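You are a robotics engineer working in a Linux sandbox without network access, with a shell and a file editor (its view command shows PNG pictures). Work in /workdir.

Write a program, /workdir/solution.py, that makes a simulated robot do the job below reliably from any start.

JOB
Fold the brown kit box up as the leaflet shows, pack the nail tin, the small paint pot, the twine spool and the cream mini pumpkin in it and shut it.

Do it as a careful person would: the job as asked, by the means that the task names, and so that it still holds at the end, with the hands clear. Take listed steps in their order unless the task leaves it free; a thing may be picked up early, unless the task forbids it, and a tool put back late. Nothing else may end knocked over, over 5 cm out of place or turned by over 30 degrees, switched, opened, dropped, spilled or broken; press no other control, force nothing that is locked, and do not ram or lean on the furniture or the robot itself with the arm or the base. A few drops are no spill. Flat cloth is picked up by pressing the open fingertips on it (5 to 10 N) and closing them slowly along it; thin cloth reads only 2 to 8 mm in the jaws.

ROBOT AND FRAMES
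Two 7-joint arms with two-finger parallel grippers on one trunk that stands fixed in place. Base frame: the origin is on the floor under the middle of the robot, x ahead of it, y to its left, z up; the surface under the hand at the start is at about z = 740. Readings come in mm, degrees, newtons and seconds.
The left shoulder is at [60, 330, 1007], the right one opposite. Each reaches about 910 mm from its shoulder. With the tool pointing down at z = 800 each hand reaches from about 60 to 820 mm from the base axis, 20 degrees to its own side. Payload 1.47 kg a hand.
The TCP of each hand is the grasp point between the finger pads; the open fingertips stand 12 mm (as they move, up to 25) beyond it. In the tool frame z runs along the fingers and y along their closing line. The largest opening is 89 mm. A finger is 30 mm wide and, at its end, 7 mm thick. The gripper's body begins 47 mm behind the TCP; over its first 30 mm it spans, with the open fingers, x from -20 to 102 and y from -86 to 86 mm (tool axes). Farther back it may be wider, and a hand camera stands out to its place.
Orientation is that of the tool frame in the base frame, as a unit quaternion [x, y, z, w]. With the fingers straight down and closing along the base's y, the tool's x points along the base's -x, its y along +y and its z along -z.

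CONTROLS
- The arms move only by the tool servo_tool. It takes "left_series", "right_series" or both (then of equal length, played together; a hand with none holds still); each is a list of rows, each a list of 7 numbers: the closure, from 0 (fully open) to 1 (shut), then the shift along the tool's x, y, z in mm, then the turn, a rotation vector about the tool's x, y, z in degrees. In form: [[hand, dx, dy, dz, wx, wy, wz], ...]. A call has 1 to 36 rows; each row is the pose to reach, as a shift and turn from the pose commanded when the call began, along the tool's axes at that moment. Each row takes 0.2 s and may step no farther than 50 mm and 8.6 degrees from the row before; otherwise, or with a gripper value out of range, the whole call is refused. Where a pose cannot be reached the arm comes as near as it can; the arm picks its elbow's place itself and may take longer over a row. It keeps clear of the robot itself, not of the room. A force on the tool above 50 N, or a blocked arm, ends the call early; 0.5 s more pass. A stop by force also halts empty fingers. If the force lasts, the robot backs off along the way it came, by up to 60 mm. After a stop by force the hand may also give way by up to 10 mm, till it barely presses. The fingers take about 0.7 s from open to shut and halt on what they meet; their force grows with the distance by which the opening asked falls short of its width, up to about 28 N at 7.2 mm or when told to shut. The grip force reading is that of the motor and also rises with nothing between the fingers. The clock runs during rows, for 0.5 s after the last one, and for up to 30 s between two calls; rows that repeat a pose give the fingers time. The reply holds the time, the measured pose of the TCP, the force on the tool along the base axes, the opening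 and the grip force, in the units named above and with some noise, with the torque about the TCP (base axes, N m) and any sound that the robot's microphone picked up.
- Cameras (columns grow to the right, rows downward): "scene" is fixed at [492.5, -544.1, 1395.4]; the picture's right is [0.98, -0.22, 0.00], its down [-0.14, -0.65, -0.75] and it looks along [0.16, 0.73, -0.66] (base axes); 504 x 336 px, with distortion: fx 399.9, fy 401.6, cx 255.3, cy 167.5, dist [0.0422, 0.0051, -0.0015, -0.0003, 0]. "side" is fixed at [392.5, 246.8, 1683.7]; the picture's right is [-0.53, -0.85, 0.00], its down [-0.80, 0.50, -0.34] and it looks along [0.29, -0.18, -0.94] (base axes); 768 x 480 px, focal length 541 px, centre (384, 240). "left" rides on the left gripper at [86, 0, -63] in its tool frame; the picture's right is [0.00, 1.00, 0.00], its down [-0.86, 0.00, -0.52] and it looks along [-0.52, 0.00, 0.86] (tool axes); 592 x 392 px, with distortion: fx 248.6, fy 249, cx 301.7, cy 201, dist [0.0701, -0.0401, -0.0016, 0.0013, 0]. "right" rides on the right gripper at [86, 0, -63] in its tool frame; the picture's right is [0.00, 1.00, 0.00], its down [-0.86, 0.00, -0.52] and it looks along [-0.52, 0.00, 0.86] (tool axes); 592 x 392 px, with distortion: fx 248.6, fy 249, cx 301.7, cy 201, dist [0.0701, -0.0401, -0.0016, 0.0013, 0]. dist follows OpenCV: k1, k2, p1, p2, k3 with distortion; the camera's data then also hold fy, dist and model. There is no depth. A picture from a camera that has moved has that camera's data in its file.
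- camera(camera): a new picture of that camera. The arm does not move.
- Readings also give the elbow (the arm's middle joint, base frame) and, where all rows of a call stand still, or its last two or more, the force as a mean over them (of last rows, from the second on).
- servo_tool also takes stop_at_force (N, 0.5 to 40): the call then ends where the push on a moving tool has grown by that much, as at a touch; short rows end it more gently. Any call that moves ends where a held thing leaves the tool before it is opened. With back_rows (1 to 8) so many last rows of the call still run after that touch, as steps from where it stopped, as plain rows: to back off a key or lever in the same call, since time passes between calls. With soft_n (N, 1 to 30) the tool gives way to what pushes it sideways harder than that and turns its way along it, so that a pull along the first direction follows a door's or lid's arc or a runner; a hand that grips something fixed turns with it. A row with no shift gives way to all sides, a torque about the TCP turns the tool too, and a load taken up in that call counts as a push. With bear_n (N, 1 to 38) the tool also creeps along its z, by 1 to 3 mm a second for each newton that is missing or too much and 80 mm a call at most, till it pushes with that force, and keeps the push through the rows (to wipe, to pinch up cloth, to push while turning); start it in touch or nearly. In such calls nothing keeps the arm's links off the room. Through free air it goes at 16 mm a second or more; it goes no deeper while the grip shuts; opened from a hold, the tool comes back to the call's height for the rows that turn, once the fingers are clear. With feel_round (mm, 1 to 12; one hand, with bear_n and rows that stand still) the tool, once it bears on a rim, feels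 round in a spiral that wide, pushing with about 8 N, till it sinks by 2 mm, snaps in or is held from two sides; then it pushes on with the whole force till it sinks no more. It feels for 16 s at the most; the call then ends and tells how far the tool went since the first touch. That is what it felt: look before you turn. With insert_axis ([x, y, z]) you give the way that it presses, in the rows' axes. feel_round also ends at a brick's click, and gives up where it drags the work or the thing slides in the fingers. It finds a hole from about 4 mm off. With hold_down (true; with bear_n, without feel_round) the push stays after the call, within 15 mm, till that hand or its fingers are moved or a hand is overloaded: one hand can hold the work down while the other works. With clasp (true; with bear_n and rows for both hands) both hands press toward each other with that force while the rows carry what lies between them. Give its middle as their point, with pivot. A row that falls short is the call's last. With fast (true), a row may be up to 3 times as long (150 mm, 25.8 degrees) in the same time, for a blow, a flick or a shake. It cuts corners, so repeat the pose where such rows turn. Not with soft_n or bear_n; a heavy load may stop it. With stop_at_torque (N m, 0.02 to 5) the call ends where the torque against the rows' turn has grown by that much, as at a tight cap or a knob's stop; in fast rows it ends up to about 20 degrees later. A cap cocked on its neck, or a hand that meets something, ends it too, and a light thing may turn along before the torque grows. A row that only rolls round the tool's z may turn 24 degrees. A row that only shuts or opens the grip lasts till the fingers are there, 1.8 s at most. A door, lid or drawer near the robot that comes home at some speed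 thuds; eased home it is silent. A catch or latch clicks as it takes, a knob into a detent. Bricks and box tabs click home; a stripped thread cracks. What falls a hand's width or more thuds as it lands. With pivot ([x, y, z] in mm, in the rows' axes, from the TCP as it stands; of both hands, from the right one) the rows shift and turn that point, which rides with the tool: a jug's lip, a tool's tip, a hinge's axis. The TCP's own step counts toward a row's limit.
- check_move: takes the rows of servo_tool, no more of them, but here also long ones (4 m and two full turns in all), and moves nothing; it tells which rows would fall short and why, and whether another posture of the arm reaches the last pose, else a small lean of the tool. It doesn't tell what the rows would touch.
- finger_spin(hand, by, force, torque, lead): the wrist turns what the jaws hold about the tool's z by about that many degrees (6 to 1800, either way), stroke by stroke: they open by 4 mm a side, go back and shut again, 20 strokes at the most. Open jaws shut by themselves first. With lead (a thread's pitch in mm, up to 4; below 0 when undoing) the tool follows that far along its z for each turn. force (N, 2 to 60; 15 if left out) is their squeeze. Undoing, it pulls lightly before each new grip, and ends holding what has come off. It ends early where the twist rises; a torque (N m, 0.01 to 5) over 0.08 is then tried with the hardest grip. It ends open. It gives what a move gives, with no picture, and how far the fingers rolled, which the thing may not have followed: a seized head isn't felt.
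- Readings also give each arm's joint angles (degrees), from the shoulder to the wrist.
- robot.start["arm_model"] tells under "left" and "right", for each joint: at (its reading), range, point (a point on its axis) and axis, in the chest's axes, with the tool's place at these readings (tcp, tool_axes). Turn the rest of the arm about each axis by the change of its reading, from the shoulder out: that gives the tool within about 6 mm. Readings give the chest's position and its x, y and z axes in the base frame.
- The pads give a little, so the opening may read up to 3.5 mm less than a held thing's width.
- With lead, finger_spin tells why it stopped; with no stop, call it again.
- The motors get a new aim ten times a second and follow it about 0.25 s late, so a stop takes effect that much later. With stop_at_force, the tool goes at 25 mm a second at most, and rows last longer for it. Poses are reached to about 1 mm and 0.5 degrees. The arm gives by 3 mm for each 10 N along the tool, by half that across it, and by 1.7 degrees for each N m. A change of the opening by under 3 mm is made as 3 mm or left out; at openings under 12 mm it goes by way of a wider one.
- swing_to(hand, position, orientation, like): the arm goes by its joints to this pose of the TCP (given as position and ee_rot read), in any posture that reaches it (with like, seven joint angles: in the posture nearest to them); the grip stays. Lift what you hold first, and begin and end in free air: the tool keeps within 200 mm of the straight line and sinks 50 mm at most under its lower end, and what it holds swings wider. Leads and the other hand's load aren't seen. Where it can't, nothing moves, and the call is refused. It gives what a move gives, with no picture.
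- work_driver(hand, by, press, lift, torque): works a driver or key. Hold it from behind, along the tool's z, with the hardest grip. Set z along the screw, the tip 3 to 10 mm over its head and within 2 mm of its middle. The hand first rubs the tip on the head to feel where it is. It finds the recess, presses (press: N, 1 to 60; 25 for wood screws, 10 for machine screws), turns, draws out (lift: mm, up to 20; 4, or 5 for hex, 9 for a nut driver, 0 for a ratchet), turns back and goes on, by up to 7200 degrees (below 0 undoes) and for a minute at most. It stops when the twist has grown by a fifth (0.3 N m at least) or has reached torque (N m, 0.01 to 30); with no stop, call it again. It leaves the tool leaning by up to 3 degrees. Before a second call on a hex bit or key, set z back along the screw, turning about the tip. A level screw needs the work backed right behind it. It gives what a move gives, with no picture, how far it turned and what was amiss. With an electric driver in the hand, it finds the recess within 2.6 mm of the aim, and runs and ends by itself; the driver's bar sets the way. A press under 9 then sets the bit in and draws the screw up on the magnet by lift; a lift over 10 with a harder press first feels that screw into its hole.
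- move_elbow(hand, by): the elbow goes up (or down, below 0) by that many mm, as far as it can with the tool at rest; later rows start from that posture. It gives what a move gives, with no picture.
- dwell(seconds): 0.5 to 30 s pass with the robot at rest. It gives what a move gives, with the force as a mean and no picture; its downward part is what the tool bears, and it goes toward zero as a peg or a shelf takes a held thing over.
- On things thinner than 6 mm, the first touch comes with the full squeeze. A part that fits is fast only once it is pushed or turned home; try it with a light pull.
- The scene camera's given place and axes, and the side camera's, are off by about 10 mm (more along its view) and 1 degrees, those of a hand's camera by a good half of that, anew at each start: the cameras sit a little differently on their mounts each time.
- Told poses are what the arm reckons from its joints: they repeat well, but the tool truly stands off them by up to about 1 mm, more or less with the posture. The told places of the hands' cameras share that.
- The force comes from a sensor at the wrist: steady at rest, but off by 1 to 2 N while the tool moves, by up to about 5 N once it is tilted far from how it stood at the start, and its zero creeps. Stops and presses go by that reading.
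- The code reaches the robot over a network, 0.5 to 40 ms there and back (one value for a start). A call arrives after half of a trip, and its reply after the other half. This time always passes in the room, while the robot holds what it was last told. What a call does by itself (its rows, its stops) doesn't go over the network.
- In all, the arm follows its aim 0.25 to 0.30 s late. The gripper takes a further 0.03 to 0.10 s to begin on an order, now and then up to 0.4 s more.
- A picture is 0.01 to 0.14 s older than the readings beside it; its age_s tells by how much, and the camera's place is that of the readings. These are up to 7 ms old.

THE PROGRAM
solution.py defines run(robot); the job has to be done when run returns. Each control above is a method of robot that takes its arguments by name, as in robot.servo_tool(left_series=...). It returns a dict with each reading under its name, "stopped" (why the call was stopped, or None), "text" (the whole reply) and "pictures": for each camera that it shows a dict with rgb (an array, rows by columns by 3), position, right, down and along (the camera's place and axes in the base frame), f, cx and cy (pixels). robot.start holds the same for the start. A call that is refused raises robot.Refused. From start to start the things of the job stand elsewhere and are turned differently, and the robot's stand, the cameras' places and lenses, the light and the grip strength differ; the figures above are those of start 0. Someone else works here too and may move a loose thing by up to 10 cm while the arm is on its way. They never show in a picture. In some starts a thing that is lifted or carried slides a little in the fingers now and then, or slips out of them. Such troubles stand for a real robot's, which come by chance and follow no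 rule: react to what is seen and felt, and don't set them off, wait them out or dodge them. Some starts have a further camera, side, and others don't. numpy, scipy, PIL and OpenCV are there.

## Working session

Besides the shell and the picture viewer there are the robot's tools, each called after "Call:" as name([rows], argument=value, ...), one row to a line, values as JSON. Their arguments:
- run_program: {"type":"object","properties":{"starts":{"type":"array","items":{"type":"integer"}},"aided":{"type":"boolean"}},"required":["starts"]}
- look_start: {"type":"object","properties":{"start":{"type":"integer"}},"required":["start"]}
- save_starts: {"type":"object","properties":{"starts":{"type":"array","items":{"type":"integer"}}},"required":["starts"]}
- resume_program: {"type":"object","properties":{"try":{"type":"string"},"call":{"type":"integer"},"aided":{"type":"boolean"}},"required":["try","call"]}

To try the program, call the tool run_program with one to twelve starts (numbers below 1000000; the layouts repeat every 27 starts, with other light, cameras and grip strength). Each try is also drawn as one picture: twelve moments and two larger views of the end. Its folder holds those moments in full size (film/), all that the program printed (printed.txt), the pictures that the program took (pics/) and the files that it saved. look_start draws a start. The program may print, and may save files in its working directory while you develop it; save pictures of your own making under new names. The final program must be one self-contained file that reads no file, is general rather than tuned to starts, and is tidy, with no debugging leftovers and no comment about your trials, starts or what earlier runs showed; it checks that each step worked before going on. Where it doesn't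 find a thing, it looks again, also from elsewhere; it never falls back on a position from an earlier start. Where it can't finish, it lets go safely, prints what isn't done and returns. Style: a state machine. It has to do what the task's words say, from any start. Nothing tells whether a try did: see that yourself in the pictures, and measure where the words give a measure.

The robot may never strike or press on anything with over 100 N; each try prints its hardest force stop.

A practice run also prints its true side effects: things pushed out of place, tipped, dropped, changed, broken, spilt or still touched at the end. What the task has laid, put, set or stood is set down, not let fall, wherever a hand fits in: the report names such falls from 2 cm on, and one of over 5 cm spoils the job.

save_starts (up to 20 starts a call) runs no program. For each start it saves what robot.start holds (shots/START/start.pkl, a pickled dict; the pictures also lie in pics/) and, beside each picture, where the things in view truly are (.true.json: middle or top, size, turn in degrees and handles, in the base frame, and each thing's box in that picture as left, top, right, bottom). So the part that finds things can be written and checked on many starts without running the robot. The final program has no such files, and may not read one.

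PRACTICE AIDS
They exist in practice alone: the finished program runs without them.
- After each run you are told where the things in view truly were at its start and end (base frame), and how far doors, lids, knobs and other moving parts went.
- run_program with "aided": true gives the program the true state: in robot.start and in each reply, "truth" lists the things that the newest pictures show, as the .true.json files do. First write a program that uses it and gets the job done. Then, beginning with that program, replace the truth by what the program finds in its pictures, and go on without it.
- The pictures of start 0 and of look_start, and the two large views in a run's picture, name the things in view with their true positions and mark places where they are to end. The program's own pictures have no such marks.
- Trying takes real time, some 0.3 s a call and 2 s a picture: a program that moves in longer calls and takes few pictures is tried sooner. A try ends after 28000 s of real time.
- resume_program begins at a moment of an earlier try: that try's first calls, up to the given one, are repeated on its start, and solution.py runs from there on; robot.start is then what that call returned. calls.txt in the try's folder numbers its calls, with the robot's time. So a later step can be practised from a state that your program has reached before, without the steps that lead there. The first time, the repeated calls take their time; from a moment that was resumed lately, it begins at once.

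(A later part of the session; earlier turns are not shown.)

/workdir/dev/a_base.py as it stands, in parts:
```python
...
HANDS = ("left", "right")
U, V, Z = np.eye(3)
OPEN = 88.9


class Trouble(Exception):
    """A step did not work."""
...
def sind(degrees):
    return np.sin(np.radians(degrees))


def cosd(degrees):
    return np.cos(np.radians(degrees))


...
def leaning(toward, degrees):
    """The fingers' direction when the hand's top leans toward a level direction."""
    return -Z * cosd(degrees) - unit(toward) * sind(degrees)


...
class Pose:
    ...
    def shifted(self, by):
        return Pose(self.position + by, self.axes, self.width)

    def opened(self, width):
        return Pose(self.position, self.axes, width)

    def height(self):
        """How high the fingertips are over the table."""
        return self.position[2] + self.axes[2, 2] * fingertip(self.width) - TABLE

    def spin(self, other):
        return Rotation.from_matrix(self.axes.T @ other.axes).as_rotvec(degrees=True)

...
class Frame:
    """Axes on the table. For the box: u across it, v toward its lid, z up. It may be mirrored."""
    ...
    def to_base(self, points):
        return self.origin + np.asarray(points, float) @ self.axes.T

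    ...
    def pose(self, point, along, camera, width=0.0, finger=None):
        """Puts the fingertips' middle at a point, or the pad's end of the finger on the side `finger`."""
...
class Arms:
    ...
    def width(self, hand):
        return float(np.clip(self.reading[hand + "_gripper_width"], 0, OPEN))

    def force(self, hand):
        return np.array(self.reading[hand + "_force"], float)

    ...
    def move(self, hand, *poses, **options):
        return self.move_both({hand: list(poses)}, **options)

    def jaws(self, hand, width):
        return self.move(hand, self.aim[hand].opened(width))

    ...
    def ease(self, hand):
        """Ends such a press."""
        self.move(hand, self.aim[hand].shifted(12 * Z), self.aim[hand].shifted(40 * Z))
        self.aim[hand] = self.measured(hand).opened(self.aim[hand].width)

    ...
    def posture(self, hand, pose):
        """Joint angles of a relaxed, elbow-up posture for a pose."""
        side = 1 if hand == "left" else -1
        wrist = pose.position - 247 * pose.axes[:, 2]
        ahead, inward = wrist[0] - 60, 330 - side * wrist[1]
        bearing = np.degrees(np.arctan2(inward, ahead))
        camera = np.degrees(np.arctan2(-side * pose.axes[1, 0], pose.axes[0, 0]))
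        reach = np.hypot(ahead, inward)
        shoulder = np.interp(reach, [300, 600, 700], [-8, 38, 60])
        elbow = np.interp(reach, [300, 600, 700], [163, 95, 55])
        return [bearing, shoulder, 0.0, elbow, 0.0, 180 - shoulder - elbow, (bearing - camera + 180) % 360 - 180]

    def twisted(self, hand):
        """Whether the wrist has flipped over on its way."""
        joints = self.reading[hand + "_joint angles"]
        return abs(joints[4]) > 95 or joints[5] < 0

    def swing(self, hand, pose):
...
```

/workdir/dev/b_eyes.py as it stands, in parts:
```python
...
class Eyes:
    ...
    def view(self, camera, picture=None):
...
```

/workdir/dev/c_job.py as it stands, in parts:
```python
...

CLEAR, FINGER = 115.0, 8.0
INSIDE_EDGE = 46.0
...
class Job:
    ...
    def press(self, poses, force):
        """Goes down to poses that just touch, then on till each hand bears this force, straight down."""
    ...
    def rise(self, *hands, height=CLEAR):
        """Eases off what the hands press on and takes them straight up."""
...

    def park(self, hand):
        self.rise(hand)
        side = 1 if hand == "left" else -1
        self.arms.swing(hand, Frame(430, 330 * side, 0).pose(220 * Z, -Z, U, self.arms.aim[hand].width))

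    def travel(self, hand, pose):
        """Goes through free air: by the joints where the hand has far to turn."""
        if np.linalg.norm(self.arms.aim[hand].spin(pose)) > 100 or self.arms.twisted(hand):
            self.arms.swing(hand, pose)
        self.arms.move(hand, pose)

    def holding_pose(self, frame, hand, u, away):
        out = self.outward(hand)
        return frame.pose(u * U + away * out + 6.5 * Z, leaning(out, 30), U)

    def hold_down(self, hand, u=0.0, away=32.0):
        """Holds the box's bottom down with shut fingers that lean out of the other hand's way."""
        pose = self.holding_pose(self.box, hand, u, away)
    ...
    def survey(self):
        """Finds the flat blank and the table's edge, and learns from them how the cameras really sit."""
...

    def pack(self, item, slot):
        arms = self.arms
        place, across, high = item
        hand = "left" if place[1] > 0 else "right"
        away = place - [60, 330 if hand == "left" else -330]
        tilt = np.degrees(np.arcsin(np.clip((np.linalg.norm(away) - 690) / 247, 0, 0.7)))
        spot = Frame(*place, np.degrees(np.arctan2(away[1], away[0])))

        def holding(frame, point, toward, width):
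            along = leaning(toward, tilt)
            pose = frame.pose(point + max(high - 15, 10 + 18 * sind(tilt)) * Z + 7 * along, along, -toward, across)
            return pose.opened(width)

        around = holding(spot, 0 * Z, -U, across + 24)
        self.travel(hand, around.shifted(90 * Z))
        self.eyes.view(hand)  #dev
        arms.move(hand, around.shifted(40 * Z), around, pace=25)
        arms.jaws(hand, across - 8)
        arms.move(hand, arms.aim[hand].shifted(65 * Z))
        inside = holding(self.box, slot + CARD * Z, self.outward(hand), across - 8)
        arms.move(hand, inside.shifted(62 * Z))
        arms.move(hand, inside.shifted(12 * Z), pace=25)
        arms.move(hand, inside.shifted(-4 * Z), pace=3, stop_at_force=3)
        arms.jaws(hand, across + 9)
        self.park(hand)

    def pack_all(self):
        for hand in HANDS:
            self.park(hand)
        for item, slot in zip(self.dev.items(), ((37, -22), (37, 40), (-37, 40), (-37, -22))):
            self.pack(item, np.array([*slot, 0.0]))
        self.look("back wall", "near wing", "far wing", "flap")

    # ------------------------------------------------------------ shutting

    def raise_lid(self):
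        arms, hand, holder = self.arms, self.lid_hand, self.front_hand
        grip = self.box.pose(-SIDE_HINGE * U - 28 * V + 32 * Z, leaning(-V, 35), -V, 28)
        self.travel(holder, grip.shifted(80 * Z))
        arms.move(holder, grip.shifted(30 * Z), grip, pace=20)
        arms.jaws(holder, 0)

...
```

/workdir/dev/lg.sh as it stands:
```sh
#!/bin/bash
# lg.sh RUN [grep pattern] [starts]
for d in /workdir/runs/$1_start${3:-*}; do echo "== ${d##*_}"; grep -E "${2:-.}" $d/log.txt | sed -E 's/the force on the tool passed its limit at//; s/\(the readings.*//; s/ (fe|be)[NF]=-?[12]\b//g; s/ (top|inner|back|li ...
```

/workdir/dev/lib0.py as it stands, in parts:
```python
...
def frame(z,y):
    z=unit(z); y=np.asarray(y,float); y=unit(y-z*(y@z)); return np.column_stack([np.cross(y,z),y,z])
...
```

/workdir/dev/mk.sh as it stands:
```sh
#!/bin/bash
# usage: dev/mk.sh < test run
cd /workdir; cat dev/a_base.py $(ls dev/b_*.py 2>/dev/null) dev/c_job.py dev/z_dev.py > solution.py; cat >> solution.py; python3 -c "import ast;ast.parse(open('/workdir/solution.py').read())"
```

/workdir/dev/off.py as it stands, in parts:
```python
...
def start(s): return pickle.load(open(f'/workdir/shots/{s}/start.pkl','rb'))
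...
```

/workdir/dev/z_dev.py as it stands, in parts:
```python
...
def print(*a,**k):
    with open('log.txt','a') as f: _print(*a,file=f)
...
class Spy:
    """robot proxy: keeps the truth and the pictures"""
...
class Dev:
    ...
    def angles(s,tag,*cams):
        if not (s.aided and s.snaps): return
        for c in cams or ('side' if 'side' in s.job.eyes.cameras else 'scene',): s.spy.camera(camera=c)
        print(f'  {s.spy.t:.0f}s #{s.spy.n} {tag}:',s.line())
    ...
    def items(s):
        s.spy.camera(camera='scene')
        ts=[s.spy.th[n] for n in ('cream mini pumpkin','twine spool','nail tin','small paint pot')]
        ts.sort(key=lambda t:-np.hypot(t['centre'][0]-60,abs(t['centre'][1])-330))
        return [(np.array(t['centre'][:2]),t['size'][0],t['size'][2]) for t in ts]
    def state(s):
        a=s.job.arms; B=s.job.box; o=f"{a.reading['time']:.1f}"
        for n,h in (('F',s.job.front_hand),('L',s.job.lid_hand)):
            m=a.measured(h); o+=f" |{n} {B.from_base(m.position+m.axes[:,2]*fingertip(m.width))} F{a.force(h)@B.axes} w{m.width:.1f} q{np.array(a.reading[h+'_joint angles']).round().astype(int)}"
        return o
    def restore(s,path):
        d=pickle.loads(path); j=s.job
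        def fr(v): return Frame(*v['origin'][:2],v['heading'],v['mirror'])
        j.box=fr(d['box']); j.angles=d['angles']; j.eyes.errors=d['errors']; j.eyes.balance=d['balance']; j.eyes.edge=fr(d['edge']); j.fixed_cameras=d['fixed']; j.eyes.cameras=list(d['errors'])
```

```bash
cd /workdir; tail -14 runs/058_start8/moves.txt | cut -c1-215; grep -E "look[78]|edge" runs/058_start8/log.txt | cut -c1-200; echo; grep -E "hold_sides.*swing" runs/058_start*/moves.txt | sed -E 's/.*(start[0-9]+).*\|L/\1 L/' ; echo; grep -E "press:|roll_in:8" runs/058_start22/moves.txt | tail -12| cut -c1-215
```

```text
142 front_wall:747 servo 233.9 |F [-19.3 -65.  102.1] F[-0.  -1.4 -2.6] w40.4 q[  1  -3  10 145  60  48 -36] |L [-0.3 41.1  3.3] F[-0.1  1.3 23.3] w0.0 q[ 86  35 -52 127  91  48 -33]
143 front_wall:748 dwell 236.4 |F [-19.4 -65.4 102.2] F[ 0.1 -1.2 -1.9] w40.0 q[  1  -3  10 145  60  48 -36] |L [-0.3 41.1  3.3] F[-0.1  1.6 23.4] w0.0 q[ 86  35 -52 127  91  48 -33]
144 front_wall:749 servo 238.2 |F [ -44.9 -136.4   67.5] F[-0.6  0.2 -2.2] w40.0 q[ -4  -2   4 150  58  50 -47] |L [-0.3 41.1  3.3] F[-0.2  1.7 23.5] w0.0 q[ 86  35 -52 127  91  48 -33]
145 front_wall:750 servo 239.1 |F [ -44.4 -168.9  105.1] F[-0.3  0.1 -2.4] w40.0 q[ -8  -8   0 149  50  57 -43] |L [-0.3 41.1  3.3] F[-0.4  1.8 23.7] w0.0 q[ 86  35 -52 127  91  48 -33]
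146 rise:565 servo 240.7 |F [ -44.1 -168.5  114.2] F[-0.3  0.3 -2.5] w40.0 q[ -8  -9   0 149  48  59 -42] |L [  0.3  41.8 116.8] F[ 0.3  0.1 -0.5] w0.0 q[101  18 -69 129  65  46 -13]
147 look:620 servo 242.9 |F [  40.1 -122.1  178.9] F[ 0.2  0.5 -1.1] w88.8 q[ -3  -4  13 130  26  54  -6] |L [ 39.9 178.6 181.4] F[0.5 0.2 0.1] w88.8 q[115  13 -99 127  40  57  -6]
152 hold_sides:761 swing 249.5 |F [  40.3 -121.2  179.3] F[ 0.7  0.6 -1.2] w88.8 q[ -3  -4  13 130  26  54  -6] |L [ -0.3  62.4 126.3] F[-0.2  1.  -1.2] w88.8 q[ -53   55   72  137   72   30 -153]
153 hold_sides:761 servo 250.3 |F [  40.2 -121.1  179.3] F[ 0.6  0.6 -1.1] w88.8 q[ -3  -4  13 130  26  54  -6] |L [ -0.5  62.3 126.2] F[-0.1  1.1 -1.1] w88.8 q[ -53   55   72  137   72   30 -153]
154 hold_sides:762 servo 251.4 |F [  40.2 -121.2  179.3] F[ 0.3  0.5 -1.2] w88.8 q[ -3  -4  13 130  26  54  -6] |L [-0.8 62.  76.3] F[-0.1  1.  -1.2] w88.8 q[ -48   62   66  134   71   29 -159]
155 hold_sides:763 servo 252.7 |F [  40.2 -121.1  179.3] F[ 0.2  0.5 -1.3] w88.8 q[ -3  -4  13 130  26  54  -6] |L [-0.3 62.3 61. ] F[-0.1  1.  -1.1] w88.8 q[ -47   64   64  133   70   28 -161]
156 hold_sides:764 servo 254.3 |F [  40.2 -121.1  179.3] F[ 0.4  0.4 -1.3] w88.8 q[ -3  -4  13 130  26  54  -6] |L [-0.1 62.3 53.1] F[-0.3  1.  -1.1] w79.6 q[ -47   64   62  132   69   29 -161]
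157 hold_sides:765 servo 255.2 |F [  40.2 -121.1  179.3] F[ 0.5  0.3 -1.3] w88.8 q[ -3  -4  13 130  26  54  -6] |L [-0.1 65.9 53.7] F[-0.1  1.  -1.1] w88.8 q[ -47   64   62  132   69   29 -161]
158 bear:189 servo 257.2 |F [  40.2 -120.9  179.6] F[ 0.4  0.5 -1.2] w88.8 q[ -3  -4  13 130  26  54  -6] |L [-0.4 63.6 32.3] F[-2.6  3.9 22. ] w88.8 q[ -44   65   61  131   70   26 -162]
163 roll_in:792 servo 260.2 |F [85.4  0.7 31.1] F[ 0.2 -0.7 -0.2] w88.8 q[ -44   64   62  132   70   25 -162] |L [  32.4 -121.8   96.5] F[-0.3  3.9  5.8] w15.1 q[ 42  40  28  82 -31  85  69]
16s #8 survey1 [548. 202.] 2.3 met[ 98  99  95  91  42 100  92  98]  | d[0. 0.] -0.3 t0  edge 395.6 0.16
220s #135 look7 [441.8 -62.9] 0.5 met[66 60 91 63] sN=79 sF=74 | d[-0.8 -0.1] -0.5 t0 sF=73 feN=84 feF=83 beF=84 
243s #151 look8 [441.7 -63.7] 0.5 met[68 62 80 65] sN=78 sF=73 front=46 | d[-1.7  0.7] -0.5 t0 sF=73 feN=84 feF=83 beF=84 front=45 top=1 inner=1 

start12 L [  0.3  61.9 126.1] F[-0.4 -0.3  0.1] w88.9 q[ -52   67   74  130   49   24 -136]
start2 L [ -0.2  61.7 126.3] F[2.1 0.4 0. ] w88.7 q[ -54   64   76  137   64   22 -149]
start21 L [ -0.2  62.3 125.8] F[ 0.5  0.5 -0.7] w88.8 q[ -50   61   70  128   55   31 -139]
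start22 L [ -0.2  61.7 125.5] F[ 0.4  0.1 -0.5] w88.8 q[ -50   63   72  129   56   26 -141]
start26 L [  0.7  62.6 126.4] F[-0.4 -0.5  0. ] w88.8 q[ -54   59   74  138   70   26 -152]
start8 L [ -0.3  62.4 126.3] F[-0.2  1.  -1.2] w88.8 q[ -53   55   72  137   72   30 -153]

173 press:546 servo 281.1 |F [ 15.2 -78.2  10.8] F[-0.8 -1.2  6. ] w9.2 q[-28  32  52 124 -38  42  50] |L [-40.7 -83.4  56.4] F[-2.2  4.4 13.6] w0.0 q[ 57  30   0 132  16 -28  84]
174 press:546 servo 281.9 |F [ 15.2 -78.2  10.8] F[ 0.1 -0.5  4.4] w9.2 q[-28  32  52 124 -38  42  50] |L [-40.7 -83.4  56.6] F[-1.5  2.3 20.8] w0.0 q[ 56  30   0 132  16 -29  84]
175 press:546 servo 282.6 |F [ 15.2 -78.3  10.8] F[-0.3 -0.4  5. ] w9.2 q[-28  32  52 124 -39  42  50] |L [-40.6 -82.8  55.8] F[-0.7  2.1 21.7] w0.0 q[ 56  31   0 132  16 -30  84]
176 press:546 servo 283.4 |F [ 15.2 -78.3  10.8] F[ 0.3 -0.4  4.3] w9.2 q[-28  32  52 124 -39  42  50] |L [-40.8 -82.2  55.1] F[-0.4  0.5 23.3] w0.0 q[ 55  31   1 132  15 -31  84]
178 roll_in:805 servo 284.8 |F [ 14.9 -78.1  10.9] F[-0.6  0.1  0.5] w21.6 q[-28  32  52 124 -39  41  50] |L [-41.9 -82.5  54.7] F[-2.2  0.8 23.2] w0.0 q[ 56  31   1 132  15 -31  84]
180 roll_in:810 servo 285.6 |F [ 14.9 -78.   11. ] F[-0.5  0.3  0.5] w21.6 q[-28  32  52 124 -39  41  50] |L [-42.  -82.6  54.7] F[-3.4  2.5 27.2] w0.0 q[ 56  31   1 132  15 -31  84]
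182 roll_in:810 servo 286.3 |F [ 14.9 -78.   11.1] F[-0.6  0.2  0.5] w21.6 q[-28  32  52 124 -39  41  50] |L [-41.9 -82.8  54.7] F[-4.5  3.7 30.3] w0.0 q[ 56  31   1 132  15 -31  84]
184 roll_in:810 servo 287.1 |F [ 14.8 -78.   11.1] F[-0.6  0.3  0.5] w21.6 q[-28  32  52 124 -39  41  50] |L [-41.7 -83.3  54.7] F[-5.4  4.7 34.5] w0.0 q[ 55  31   1 132  15 -32  84]
186 roll_in:810 servo 287.9 |F [ 14.8 -78.   11.1] F[-0.7  0.2  0.5] w21.6 q[-28  32  52 124 -39  41  50] |L [-41.9 -83.6  54.7] F[-5.6  4.9 37.1] w0.0 q[ 55  32   1 132  15 -32  84]
189 roll_in:814 servo 290.5 |F [ 15.5 -78.5  10.6] F[-0.5 -0.2  0.7] w22.4 q[-28  32  52 124 -39  41  50] |L [-39.1  27.9 155.8] F[-0.1  0.3  0.2] w0.0 q[ 30   1   9 150 -13 -17  99]
190 roll_in:815 swing 293.1 |F [ 15.5 -78.4  10.6] F[-0.7 -0.1  0.8] w22.4 q[-28  32  52 124 -39  41  50] |L [ 40.3 176.3 168. ] F[ 0.3 -0.1  0.3] w0.0 q[  5   7  13 118  22  52   4]
191 roll_in:815 servo 293.8 |F [ 15.5 -78.4  10.6] F[-0.6  0.1  0.4] w22.4 q[-28  32  52 124 -39  41  50] |L [ 39.9 178.9 179.9] F[ 0.  -0.3  0.4] w87.6 q[  5   6  13 118  23  51   4]
```

```bash
cd /workdir; grep -E "pack:" runs/058_start26/moves.txt | head -9 | cut -c1-215; echo; grep -E "pack:" runs/058_start12/moves.txt | head -9 | cut -c1-215; sed -n 925,940p solution.py; grep -h "edge" runs/058_start*/log.txt | sed 's/.*edge/edge/'
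```

```text
247 pack:928 servo 394.1 |F [294.2  52.3 108. ] F[-1.   1.  -0.3] w69.6 q[ 19  57   8  59 -10  37   5] |L [-69.4 397.3 219.9] F[-0.4 -0.1  0.7] w88.8 q[  0 -19   0 136   0  64   0]
249 pack:930 servo 396.1 |F [294.1  52.   18.3] F[-1.1  0.8  0.5] w69.6 q[ 19  65   7  59 -10  29   5] |L [-69.5 397.2 219.9] F[-0.5 -0.1  0.7] w88.8 q[  0 -19   0 136   0  64   0]
250 pack:931 servo 397.8 |F [296.1  52.7  13.8] F[-1.1  1.   0.2] w44.8 q[ 19  65   7  59 -10  29   5] |L [-69.5 397.2 219.9] F[-0.5 -0.1  0.7] w88.8 q[  0 -19   0 136   0  64   0]
251 pack:932 servo 398.9 |F [296.2  53.9  77.8] F[-0.9  0.7  0.3] w38.4 q[ 19  58   8  60 -10  34   5] |L [-69.5 397.2 219.9] F[-0.4 -0.1  0.8] w88.8 q[  0 -19   0 136   0  64   0]
252 pack:932 servo 399.7 |F [296.9  52.7  80.2] F[-1.2  0.8  0.2] w38.4 q[ 19  58   8  60 -10  34   5] |L [-70.5 397.4 220. ] F[-0.5 -0.2  1. ] w88.8 q[  0 -20   0 136   0  64   0]
253 pack:934 servo 403.7 |F [ 36.8 -18.1  80.3] F[-1.4 -0.1 -0.8] w38.4 q[-38  33  59 121  -2  33 -74] |L [-70.4 397.4 220. ] F[-0.2  0.   0.7] w88.8 q[  0 -20   0 136   0  64   0]
254 pack:935 servo 405.1 |F [ 36.4 -17.3  29.7] F[-1.4  0.1 -0.5] w38.4 q[-32  39  53 122  -6  27 -74] |L [-70.3 397.4 220. ] F[0.  0.  0.8] w88.8 q[  0 -20   0 136   0  64   0]
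255 pack:936 servo 406.9 |F [ 37.5 -18.7  13.9] F[-1.4  0.2 -0.6] w38.4 q[-31  41  50 122  -7  25 -74] |L [-70.3 397.4 220.1] F[-0.2 -0.1  0.8] w88.8 q[  0 -20   0 136   0  64   0]
256 pack:937 servo 407.9 |F [ 36.5 -19.7  16. ] F[-1.2  0.1 -0.7] w55.2 q[-31  40  51 122  -7  25 -74] |L [-70.3 397.4 220.1] F[-0.2 -0.2  0.9] w88.8 q[  0 -20   0 136   0  64   0]

232 pack:928 servo 380.7 |F [-111.8 -262.1  219.8] F[0.  0.3 0. ] w88.9 q[  0 -19   0 136   0  64   0] |L [296.6  96.4 108.1] F[-0.5  0.1 -0.1] w73.6 q[18 60  6 57 -9 29  5]
234 pack:930 servo 382.8 |F [-112.1 -262.1  219.9] F[-0.2  0.2 -0.1] w88.9 q[  0 -19   0 136   0  64   0] |L [298.   92.4  33. ] F[-1.6 -3.2 11.7] w75.5 q[18 68  6 55 -9 21  5]
235 pack:931 servo 383.9 |F [-111.8 -262.1  219.8] F[-0.1  0.1  0. ] w88.9 q[  0 -19   0 136   0  64   0] |L [299.8  95.8  13.4] F[-0.2  0.1  0.2] w41.6 q[ 18  69   6  55 -10  21   5]
236 pack:932 servo 384.8 |F [-111.6 -262.1  219.8] F[0.  0.2 0. ] w88.9 q[  0 -19   0 136   0  64   0] |L [299.   96.3  76.3] F[-0.2  0.1 -0.6] w41.6 q[17 62  6 58 -9 25  5]
237 pack:934 servo 389.3 |F [-111.8 -262.1  219.8] F[-0.1  0.1  0. ] w88.9 q[  0 -19   0 136   0  64   0] |L [ 36.3 -26.6  78.4] F[-0.4  0.1  0.3] w41.6 q[-12  51  53 100 -13  29 -56]
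238 pack:935 servo 390.6 |F [-111.8 -262.1  219.8] F[ 0.   0.2 -0.1] w88.9 q[  0 -19   0 136   0  64   0] |L [ 36.7 -25.8  28.5] F[-0.3  0.1  0.2] w41.6 q[ -9  56  49  99 -15  24 -58]
239 pack:936 servo 392.4 |F [-111.8 -262.1  219.8] F[-0.1  0.2 -0.1] w88.9 q[  0 -19   0 136   0  64   0] |L [ 36.7 -26.8  12.2] F[-0.5 -0.1  0.2] w41.6 q[ -8  57  48  99 -15  23 -58]
240 pack:937 servo 393.3 |F [-111.8 -262.1  219.8] F[0.  0.3 0. ] w88.9 q[  0 -19   0 136   0  64   0] |L [ 36.7 -25.5  14.4] F[-0.2  0.   0.6] w58.2 q[ -8  57  48  99 -15  23 -58]
243 pack:928 servo 401.0 |F [ 289.7 -120.5  104.4] F[ 0.2 -0.2  0. ] w67.8 q[ 8 55  4 59 -5 44  2] |L [-108.8  396.6  220.1] F[-0.4  0.3  0.1] w58.9 q[  0 -20   0 134   0  65   0]
            return pose.opened(width)

        around = holding(spot, 0 * Z, -U, across + 24)
        self.travel(hand, around.shifted(90 * Z))
        self.eyes.view(hand)  #dev
        arms.move(hand, around.shifted(40 * Z), around, pace=25)
        arms.jaws(hand, across - 8)
        arms.move(hand, arms.aim[hand].shifted(65 * Z))
        inside = holding(self.box, slot + CARD * Z, self.outward(hand), across - 8)
        arms.move(hand, inside.shifted(62 * Z))
        arms.move(hand, inside.shifted(12 * Z), pace=25)
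        arms.move(hand, inside.shifted(-4 * Z), pace=3, stop_at_force=3)
        arms.jaws(hand, across + 9)
        self.park(hand)

    def pack_all(self):
edge 446.0 -0.01
edge 394.6 -0.05
edge 445.2 -0.22
edge 444.3 -0.15
edge 392.6 -0.73
edge 395.6 0.16
```

```bash
cd /workdir; cat > dev/state.py <<'E'
# state.py RUNDIR_GLOB CALL -> prints a python literal with the state at the last look before CALL
import sys,glob,pickle
d=glob.glob(f'/workdir/runs/{sys.argv[1]}')[0]; c=int(sys.argv[2])
best=None
for f in sorted(glob.glob(d+'/look*.pkl')):
    x=pickle.load(open(f,'rb'))
    if x['call']<=c: best=x
print('STATE='+repr(pickle.dumps({k:best[k] for k in ('box','angles','errors','balance','edge','fixed')})))
E
(python3 dev/state.py 058_start22 166; cat <<'EOF'
def run(robot):
    j=Job(Spy(robot)); d=Dev(j,truth=True); d.restore(STATE); a=j.arms; hand,presser=j.front_hand,j.lid_hand
    a.aim[hand].width=0
    a.ease(presser); d.angles('eased')
    for w in (14,0):
        a.jaws(hand,w); d.angles(f'w{a.width(hand)} {a.clicks}')
    j.rise(presser,height=125)
    top = j.box.pose(-30 * U - 82 * V + 59 * Z, leaning((-0.7, 0.7, 0), 45), U + V)
    j.travel(presser, top.shifted(j.box.axes @ (-20 * U + 110 * V + 65 * Z)))
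    top=top.shifted(-10*j.box.axes[:,0])
    a.move(presser, top.shifted(j.box.axes @ (-20 * U + 70 * V + 40 * Z)), top.shifted(15 * Z))
    j.press({presser: top}, 20); d.angles('pressed')
    for w in (22,0,22,0,22):
        a.jaws(hand,w); d.angles(f'w{a.width(hand)} {a.clicks} {a.force(presser)}')
        if a.clicks>1: break
EOF
) | dev/mk.sh; ls runs/058_start12/pics | grep -E "left|right" | grep png | tail -12 | tr '\n' ' '
```

```text
204_left.png 205_right.png 230_left.png 231_right.png 260_left.png 261_right.png 268_left.png 280_right.png 291_left.png 303_right.png 315_left.png 316_right.png 
```

Call:
resume_program(try="058_start22", call=166, aided=true)

```text
start 22: the program ran to its end; ended at 287 s after 21 calls; force stops 0; side effects: kit box roll is still touched; kit box inner is still touched; picture: runs/059_start22/film.png
truly, at the start (base frame, mm): brown kit box middle [622.0, 29.0, 741.0], turned 158.0 degrees; nail tin middle [859.0, 278.0, 753.0], turned -155.0 degrees; brown kit box inside top [621.0, 27.0, 743.0], turned 158.0 degrees; small paint pot middle [881.0, 130.0, 757.0], turned 50.0 degrees; twine spool middle [809.0, -138.0, 757.0], turned -67.0 degrees; cream mini pumpkin middle [812.0, -34.0, 758.0], turned -78.0 degrees; brown kit box right front ear middle [559.0, 169.0, 741.0], turned to -0.0 degrees (shut 90.0, open 0.0); brown kit box right lid wing middle [451.0, -129.0, 741.0], turned to 0.0 degrees (shut 90.0, open 0.0); brown kit box right side middle [519.0, 70.0, 741.0], turned to 0.0 degrees (shut 90.0, open 0.0); brown kit box right back ear middle [480.0, -28.0, 741.0], turned to 0.0 degrees (shut 90.0, open 0.0); brown kit box lid middle [545.0, -163.0, 741.0], turned to 0.0 degrees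 (shut 90.0, open 0.0); brown kit box lid flap middle [510.0, -252.0, 741.0], turned to 0.0 degrees (shut 90.0, open 0.0); brown kit box front wall middle [661.0, 127.0, 741.0], turned to -0.0 degrees (shut 90.0, open 0.0); brown kit box wall top middle [671.0, 152.0, 741.0], turned to -0.0 degrees (shut 90.0, open 0.0); brown kit box inner wall middle [681.0, 177.0, 741.0], turned to 0.0 degrees (shut 90.0, open 0.0); brown kit box back wall middle [583.0, -70.0, 741.0], turned to -0.0 degrees (shut 90.0, open 0.0)
truly, at the end (base frame, mm): brown kit box middle [487.0, 66.0, 743.0], turned 180.0 degrees; nail tin middle [859.0, 278.0, 753.0], turned -155.0 degrees; brown kit box inside top [487.0, 65.0, 744.0], turned 180.0 degrees; small paint pot middle [881.0, 130.0, 757.0], turned 50.0 degrees; twine spool middle [809.0, -138.0, 757.0], turned -67.0 degrees; cream mini pumpkin middle [812.0, -34.0, 758.0], turned -78.0 degrees; brown kit box inner wall middle [487.0, 141.0, 768.0], turned to 98.5 degrees (shut 90.0, open 0.0); brown kit box front wall middle [487.0, 148.0, 767.0], turned to 89.5 degrees (shut 90.0, open 0.0); brown kit box wall top middle [487.0, 145.0, 791.0], turned to 80.6 degrees (shut 90.0, open 0.0); brown kit box left front ear middle [545.0, 144.0, 769.0], turned to 89.6 degrees (shut 90.0, open 0.0); brown kit box right front ear middle [429.0, 145.0, 766.0], turned to 89.6 degrees (shut 90.0, open 0.0); brown kit box right side middle [400.0, 67.0, 765.0], turned to 88.7 degrees (shut 90.0, open 0.0); brown kit box left side middle [574.0, 66.0, 769.0], turned to 88.7 degrees (shut 90.0, open 0.0); brown kit box right back ear middle [425.0, -21.0, 766.0], turned to 70.3 degrees (shut 90.0, open 0.0); brown kit box left back ear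 middle [548.0, -21.0, 769.0], turned to 71.1 degrees (shut 90.0, open 0.0); brown kit box back wall middle [487.0, -40.0, 743.0], turned to -0.1 degrees (shut 90.0, open 0.0)
truly, parts that move: brown kit box right front ear turns from 90 (shut) to 0 (open) degrees: -0 at the start, -0.2 to 146.4 on the way, 89.6 at the end; brown kit box right lid wing turns from 90 (shut) to 0 (open) degrees: 0 at the start, 0 to 0 on the way, 0 at the end; brown kit box right side turns from 90 (shut) to 0 (open) degrees: 0 at the start, 0 to 133 on the way, 88.7 at the end; brown kit box right back ear turns from 90 (shut) to 0 (open) degrees: 0 at the start, -0.3 to 146.5 on the way, 70.3 at the end; brown kit box lid turns from 90 (shut) to 0 (open) degrees: 0 at the start, 0 to 0.1 on the way, -0 at the end; brown kit box lid flap turns from 90 (shut) to 0 (open) degrees: 0 at the start, 0 to 0 on the way, -0 at the end; brown kit box front wall turns from 90 (shut) to 0 (open) degrees: -0 at the start, -0 to 90.2 on the way, 89.5 at the end; brown kit box wall top turns from 90 (shut) to 0 (open) degrees: -0 at the start, -0 to 80.6 on the way, 80.6 at the end
```

```bash
cd /workdir; dev/lg.sh 059
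```

```text
== start22
 269s #2 eased: d[1.6 0.2] -0.3 sN=92 sF=92 feN=90 feF=90 beN=70 beF=71 front=90 top=69 inner=111
 270s #4 w14.4 0: d[ 1.6 -2.8] 0.7 sN=88 sF=88 feN=90 feF=90 beN=70 beF=71 front=90 top=64 inner=109
 271s #6 w9.2 0: d[1.6 0.2] 0.7 sN=88 sF=88 feN=90 feF=90 beN=70 beF=71 front=90 top=65 inner=115
 284s #15 pressed: d[1.6 0.2] -0.3 sN=88 sF=88 feN=90 feF=90 beN=70 beF=71 front=90 top=66 inner=114
 285s #17 w22.4 0 [-1.9 -1.6 17.8]: d[1.6 0.2] -0.3 t1 sN=88 sF=88 feN=90 feF=90 beN=70 beF=71 front=90 top=70 inner=107
 286s #19 w9.6 0 [-2. -2.3 18.2]: d[1.6 0.2] -0.3 t1 sN=88 sF=88 feN=90 feF=90 beN=70 beF=71 front=90 top=70 inner=110
!! 287 run:1131 heard: click, click
 287s #21 w22.4 2 [-1.3 -1.3 16.5]: d[0.6 0.2] -0.3 t1 sN=89 sF=89 feN=90 feF=90 beN=70 beF=71 front=90 top=81 inner=98
```

```bash
cd /workdir; python3 - <<'E'
import cv2,numpy as np,glob,re
fs=[]
for r in ('058_start12','058_start26','058_start2'):
    L=sorted(glob.glob(f'runs/{r}/pics/*.png'))
    names=[f.split('/')[-1][4:-4] for f in L]
    # hover pictures: hand picture not followed/preceded by the other hand's
    i0=[i for i,n in enumerate(names) if n=='scene' and names[i-1]!='right'][-1]
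    fs+=L[i0+1:i0+5]
ims=[cv2.resize(cv2.imread(f),(444,294),interpolation=cv2.INTER_AREA) for f in fs]
print(fs)
cv2.imwrite('pics/a.png',np.vstack([np.hstack(ims[i:i+4]) for i in (0,4,8)]))
E
```

```text
['runs/058_start12/pics/268_left.png', 'runs/058_start12/pics/280_right.png', 'runs/058_start12/pics/291_left.png', 'runs/058_start12/pics/303_right.png', 'runs/058_start26/pics/282_left.png', 'runs/058_start26/pics/295_left.png', 'runs/058_start26/pics/307_left.png', 'runs/058_start26/pics/319_left.png', 'runs/058_start2/pics/263_left.png', 'runs/058_start2/pics/275_right.png', 'runs/058_start2/pics/287_left.png', 'runs/058_start2/pics/298_left.png']
```

View /workdir/pics/a.png

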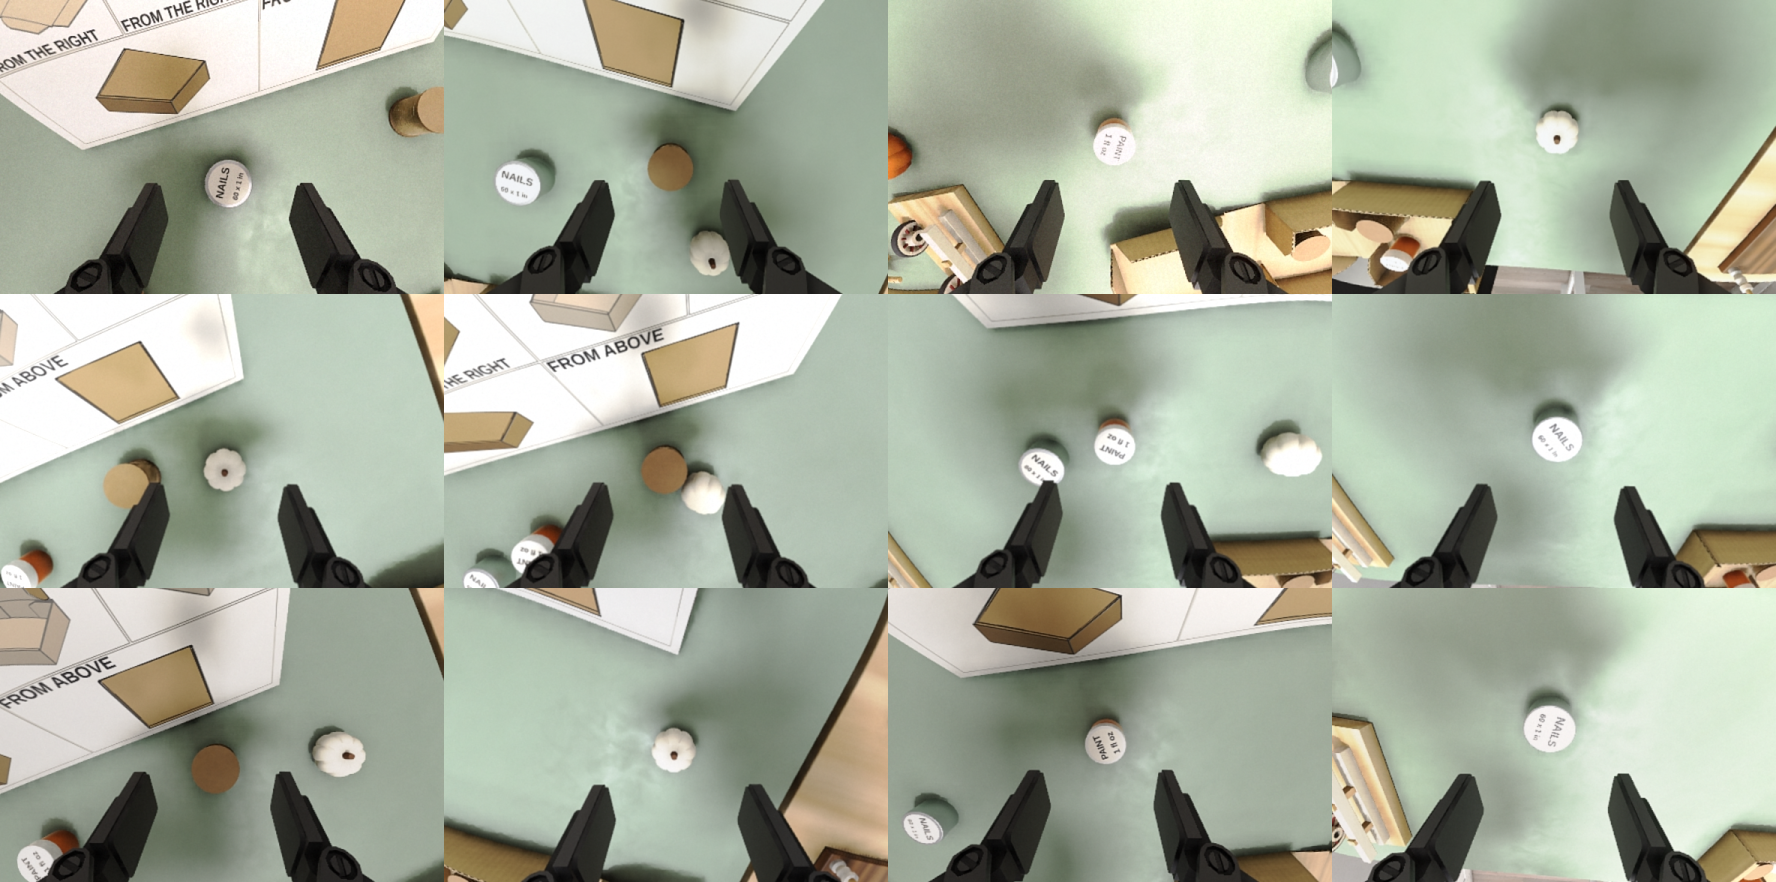

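```bash
cd /workdir; python3 - <<'E'
p='dev/c_job.py'; s=open(p).read()
s=s.replace("CLEAR, FINGER = 115.0, 8.0","CLEAR, HIGH, FINGER = 115.0, 215.0, 8.0")
a=s.index("    def park(self, hand):"); b=s.index("    def holding_pose(")
s=s[:a]+'''    def travel(self, hand, pose):
        """Goes through free air. Where the hand has far to turn it swings by the joints, high above everything."""
        if np.linalg.norm(self.arms.aim[hand].spin(pose)) > 100 or self.arms.twisted(hand):
            self.rise(hand, height=HIGH)
            self.arms.swing(hand, pose.shifted(max(HIGH - pose.height(), 0) * Z))
        self.arms.move(hand, pose)

    def park(self, hand):
        self.rise(hand, height=140)
        self.travel(hand, Frame(430, SHOULDERS[hand][1], 0).pose(HIGH * Z, -Z, U, OPEN))

'''+s[b:]
a=s.index("    def pack(self, item, slot):"); b=s.index("    # ------------------------------------------------------------ shutting")
s=s[:a]+'''    def overview(self):
        """Pictures of the table from straight above, and from the fixed cameras."""
        poses = {hand: Frame(640, 0.55 * SHOULDERS[hand][1], 0).pose(235 * Z, leaning(-U, 28), U, OPEN) for hand in HANDS}
        for hand, pose in poses.items():
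            self.rise(hand, height=160)
            self.travel(hand, pose)
        return [self.eyes.view(camera) for camera in (*HANDS, *self.fixed_cameras)]

    def plan_grasp(self, place, across, obstacles):
        """The hand, its heading and its tilt that reach a thing and keep the fingers clear of (x, y, radius) obstacles."""
        plans = []
        for hand, shoulder in SHOULDERS.items():
            away = place - shoulder
            for offset in range(-75, 76, 15):
                spot = Frame(*place, np.degrees(np.arctan2(away[1], away[0])) + offset)
                tilts = [tilt for tilt in range(0, 45, 2) if np.linalg.norm(away - WRIST * sind(tilt) * spot.axes[:2, 0]) < REACH]
                fingers = spot.to_base([(u, side * (across / 2 + 18), 0) for u in (-12, 0, 12) for side in (-1, 1)])[:, :2]
                room = min([np.linalg.norm(fingers - (x, y), axis=1).min() - radius for x, y, radius in obstacles], default=99)
                if tilts:
                    cost = tilts[0] + 0.1 * abs(offset) + 0.01 * np.linalg.norm(away) + 4 * max(18 - room, 0)
                    plans.append((cost, hand, spot.heading, tilts[0]))
        if not plans:
            raise Trouble("the thing is out of reach")
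        return min(plans)[1:]

    def holding(self, frame, foot, toward, tilt, across, width):
        """The pose that holds a thing standing at this point, low enough for the pads to lie on its widest part."""
        along, upward = leaning(toward, tilt), leaning(toward, tilt + 90)
        raised = max(3.5 + 15 * sind(tilt) - 15 + 9 * cosd(tilt), 0) / max(sind(tilt), 0.1)
        return frame.pose(foot + 15 * Z + 9 * along + raised * upward, along, -toward, across).opened(width)

'''+s[b:]
open(p,'w').write(s)
p='dev/a_base.py'; s=open(p).read()
s=s.replace('''OPEN = 88.9
''','''OPEN, WRIST, REACH = 88.9, 247.0, 690.0
SHOULDERS = {"left": np.array([60.0, 330.0]), "right": np.array([60.0, -330.0])}
''').replace("pose.position - 247 * pose.axes[:, 2]","pose.position - WRIST * pose.axes[:, 2]")
open(p,'w').write(s)
E
dev/mk.sh <<'EOF'
def run(robot):
    j=Job(Spy(robot)); d=Dev(j); a=j.arms; N=('nail tin','small paint pot','twine spool','cream mini pumpkin')
    j.survey(); data=[]
    def keep(tag,n): data.append(dict(tag=tag,pics=j.robot.pics[-n:],th={k:dict(j.robot.th[k]) for k in N}))
    data.append(dict(tag='start',pics=list(robot.start['pictures'].items()),th={k:dict(j.robot.th[k]) for k in N}))
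    v=j.overview(); keep('over',len(v))
    try:
      for h in HANDS: j.park(h)
      last=None
      for n in N:
        t=j.robot.th[n]; p=np.array(t['centre'][:2]); w=t['size'][0]
        hand,hd,tilt=j.plan_grasp(p,w,[(*j.robot.th[k]['centre'][:2],24) for k in N if k!=n])
        if last and last!=hand: j.park(last)
        last=hand
        g=j.holding(Frame(*p,hd),0*Z,-U,tilt,w,w+24); o=f'{n} {p} {hand} {hd:.0f} {tilt}'
        for z in (150,90,40):
            j.travel(hand,g.shifted(z*Z)); j.eyes.view(hand); keep(f'{n}:{z}',1); o+=f" z{z}:{np.array(j.robot.th[n]['centre'][:2])-p}"
        print(o); j.rise(hand,height=140)
    except Trouble as e: print('!!',e)
    pickle.dump(dict(data=data,errors=j.eyes.errors,balance=j.eyes.balance,fixed=j.fixed_cameras,edge=vars(j.eyes.edge),box=vars(j.box)),open('items.pkl','wb'))
EOF
```

```text
(no output)
```

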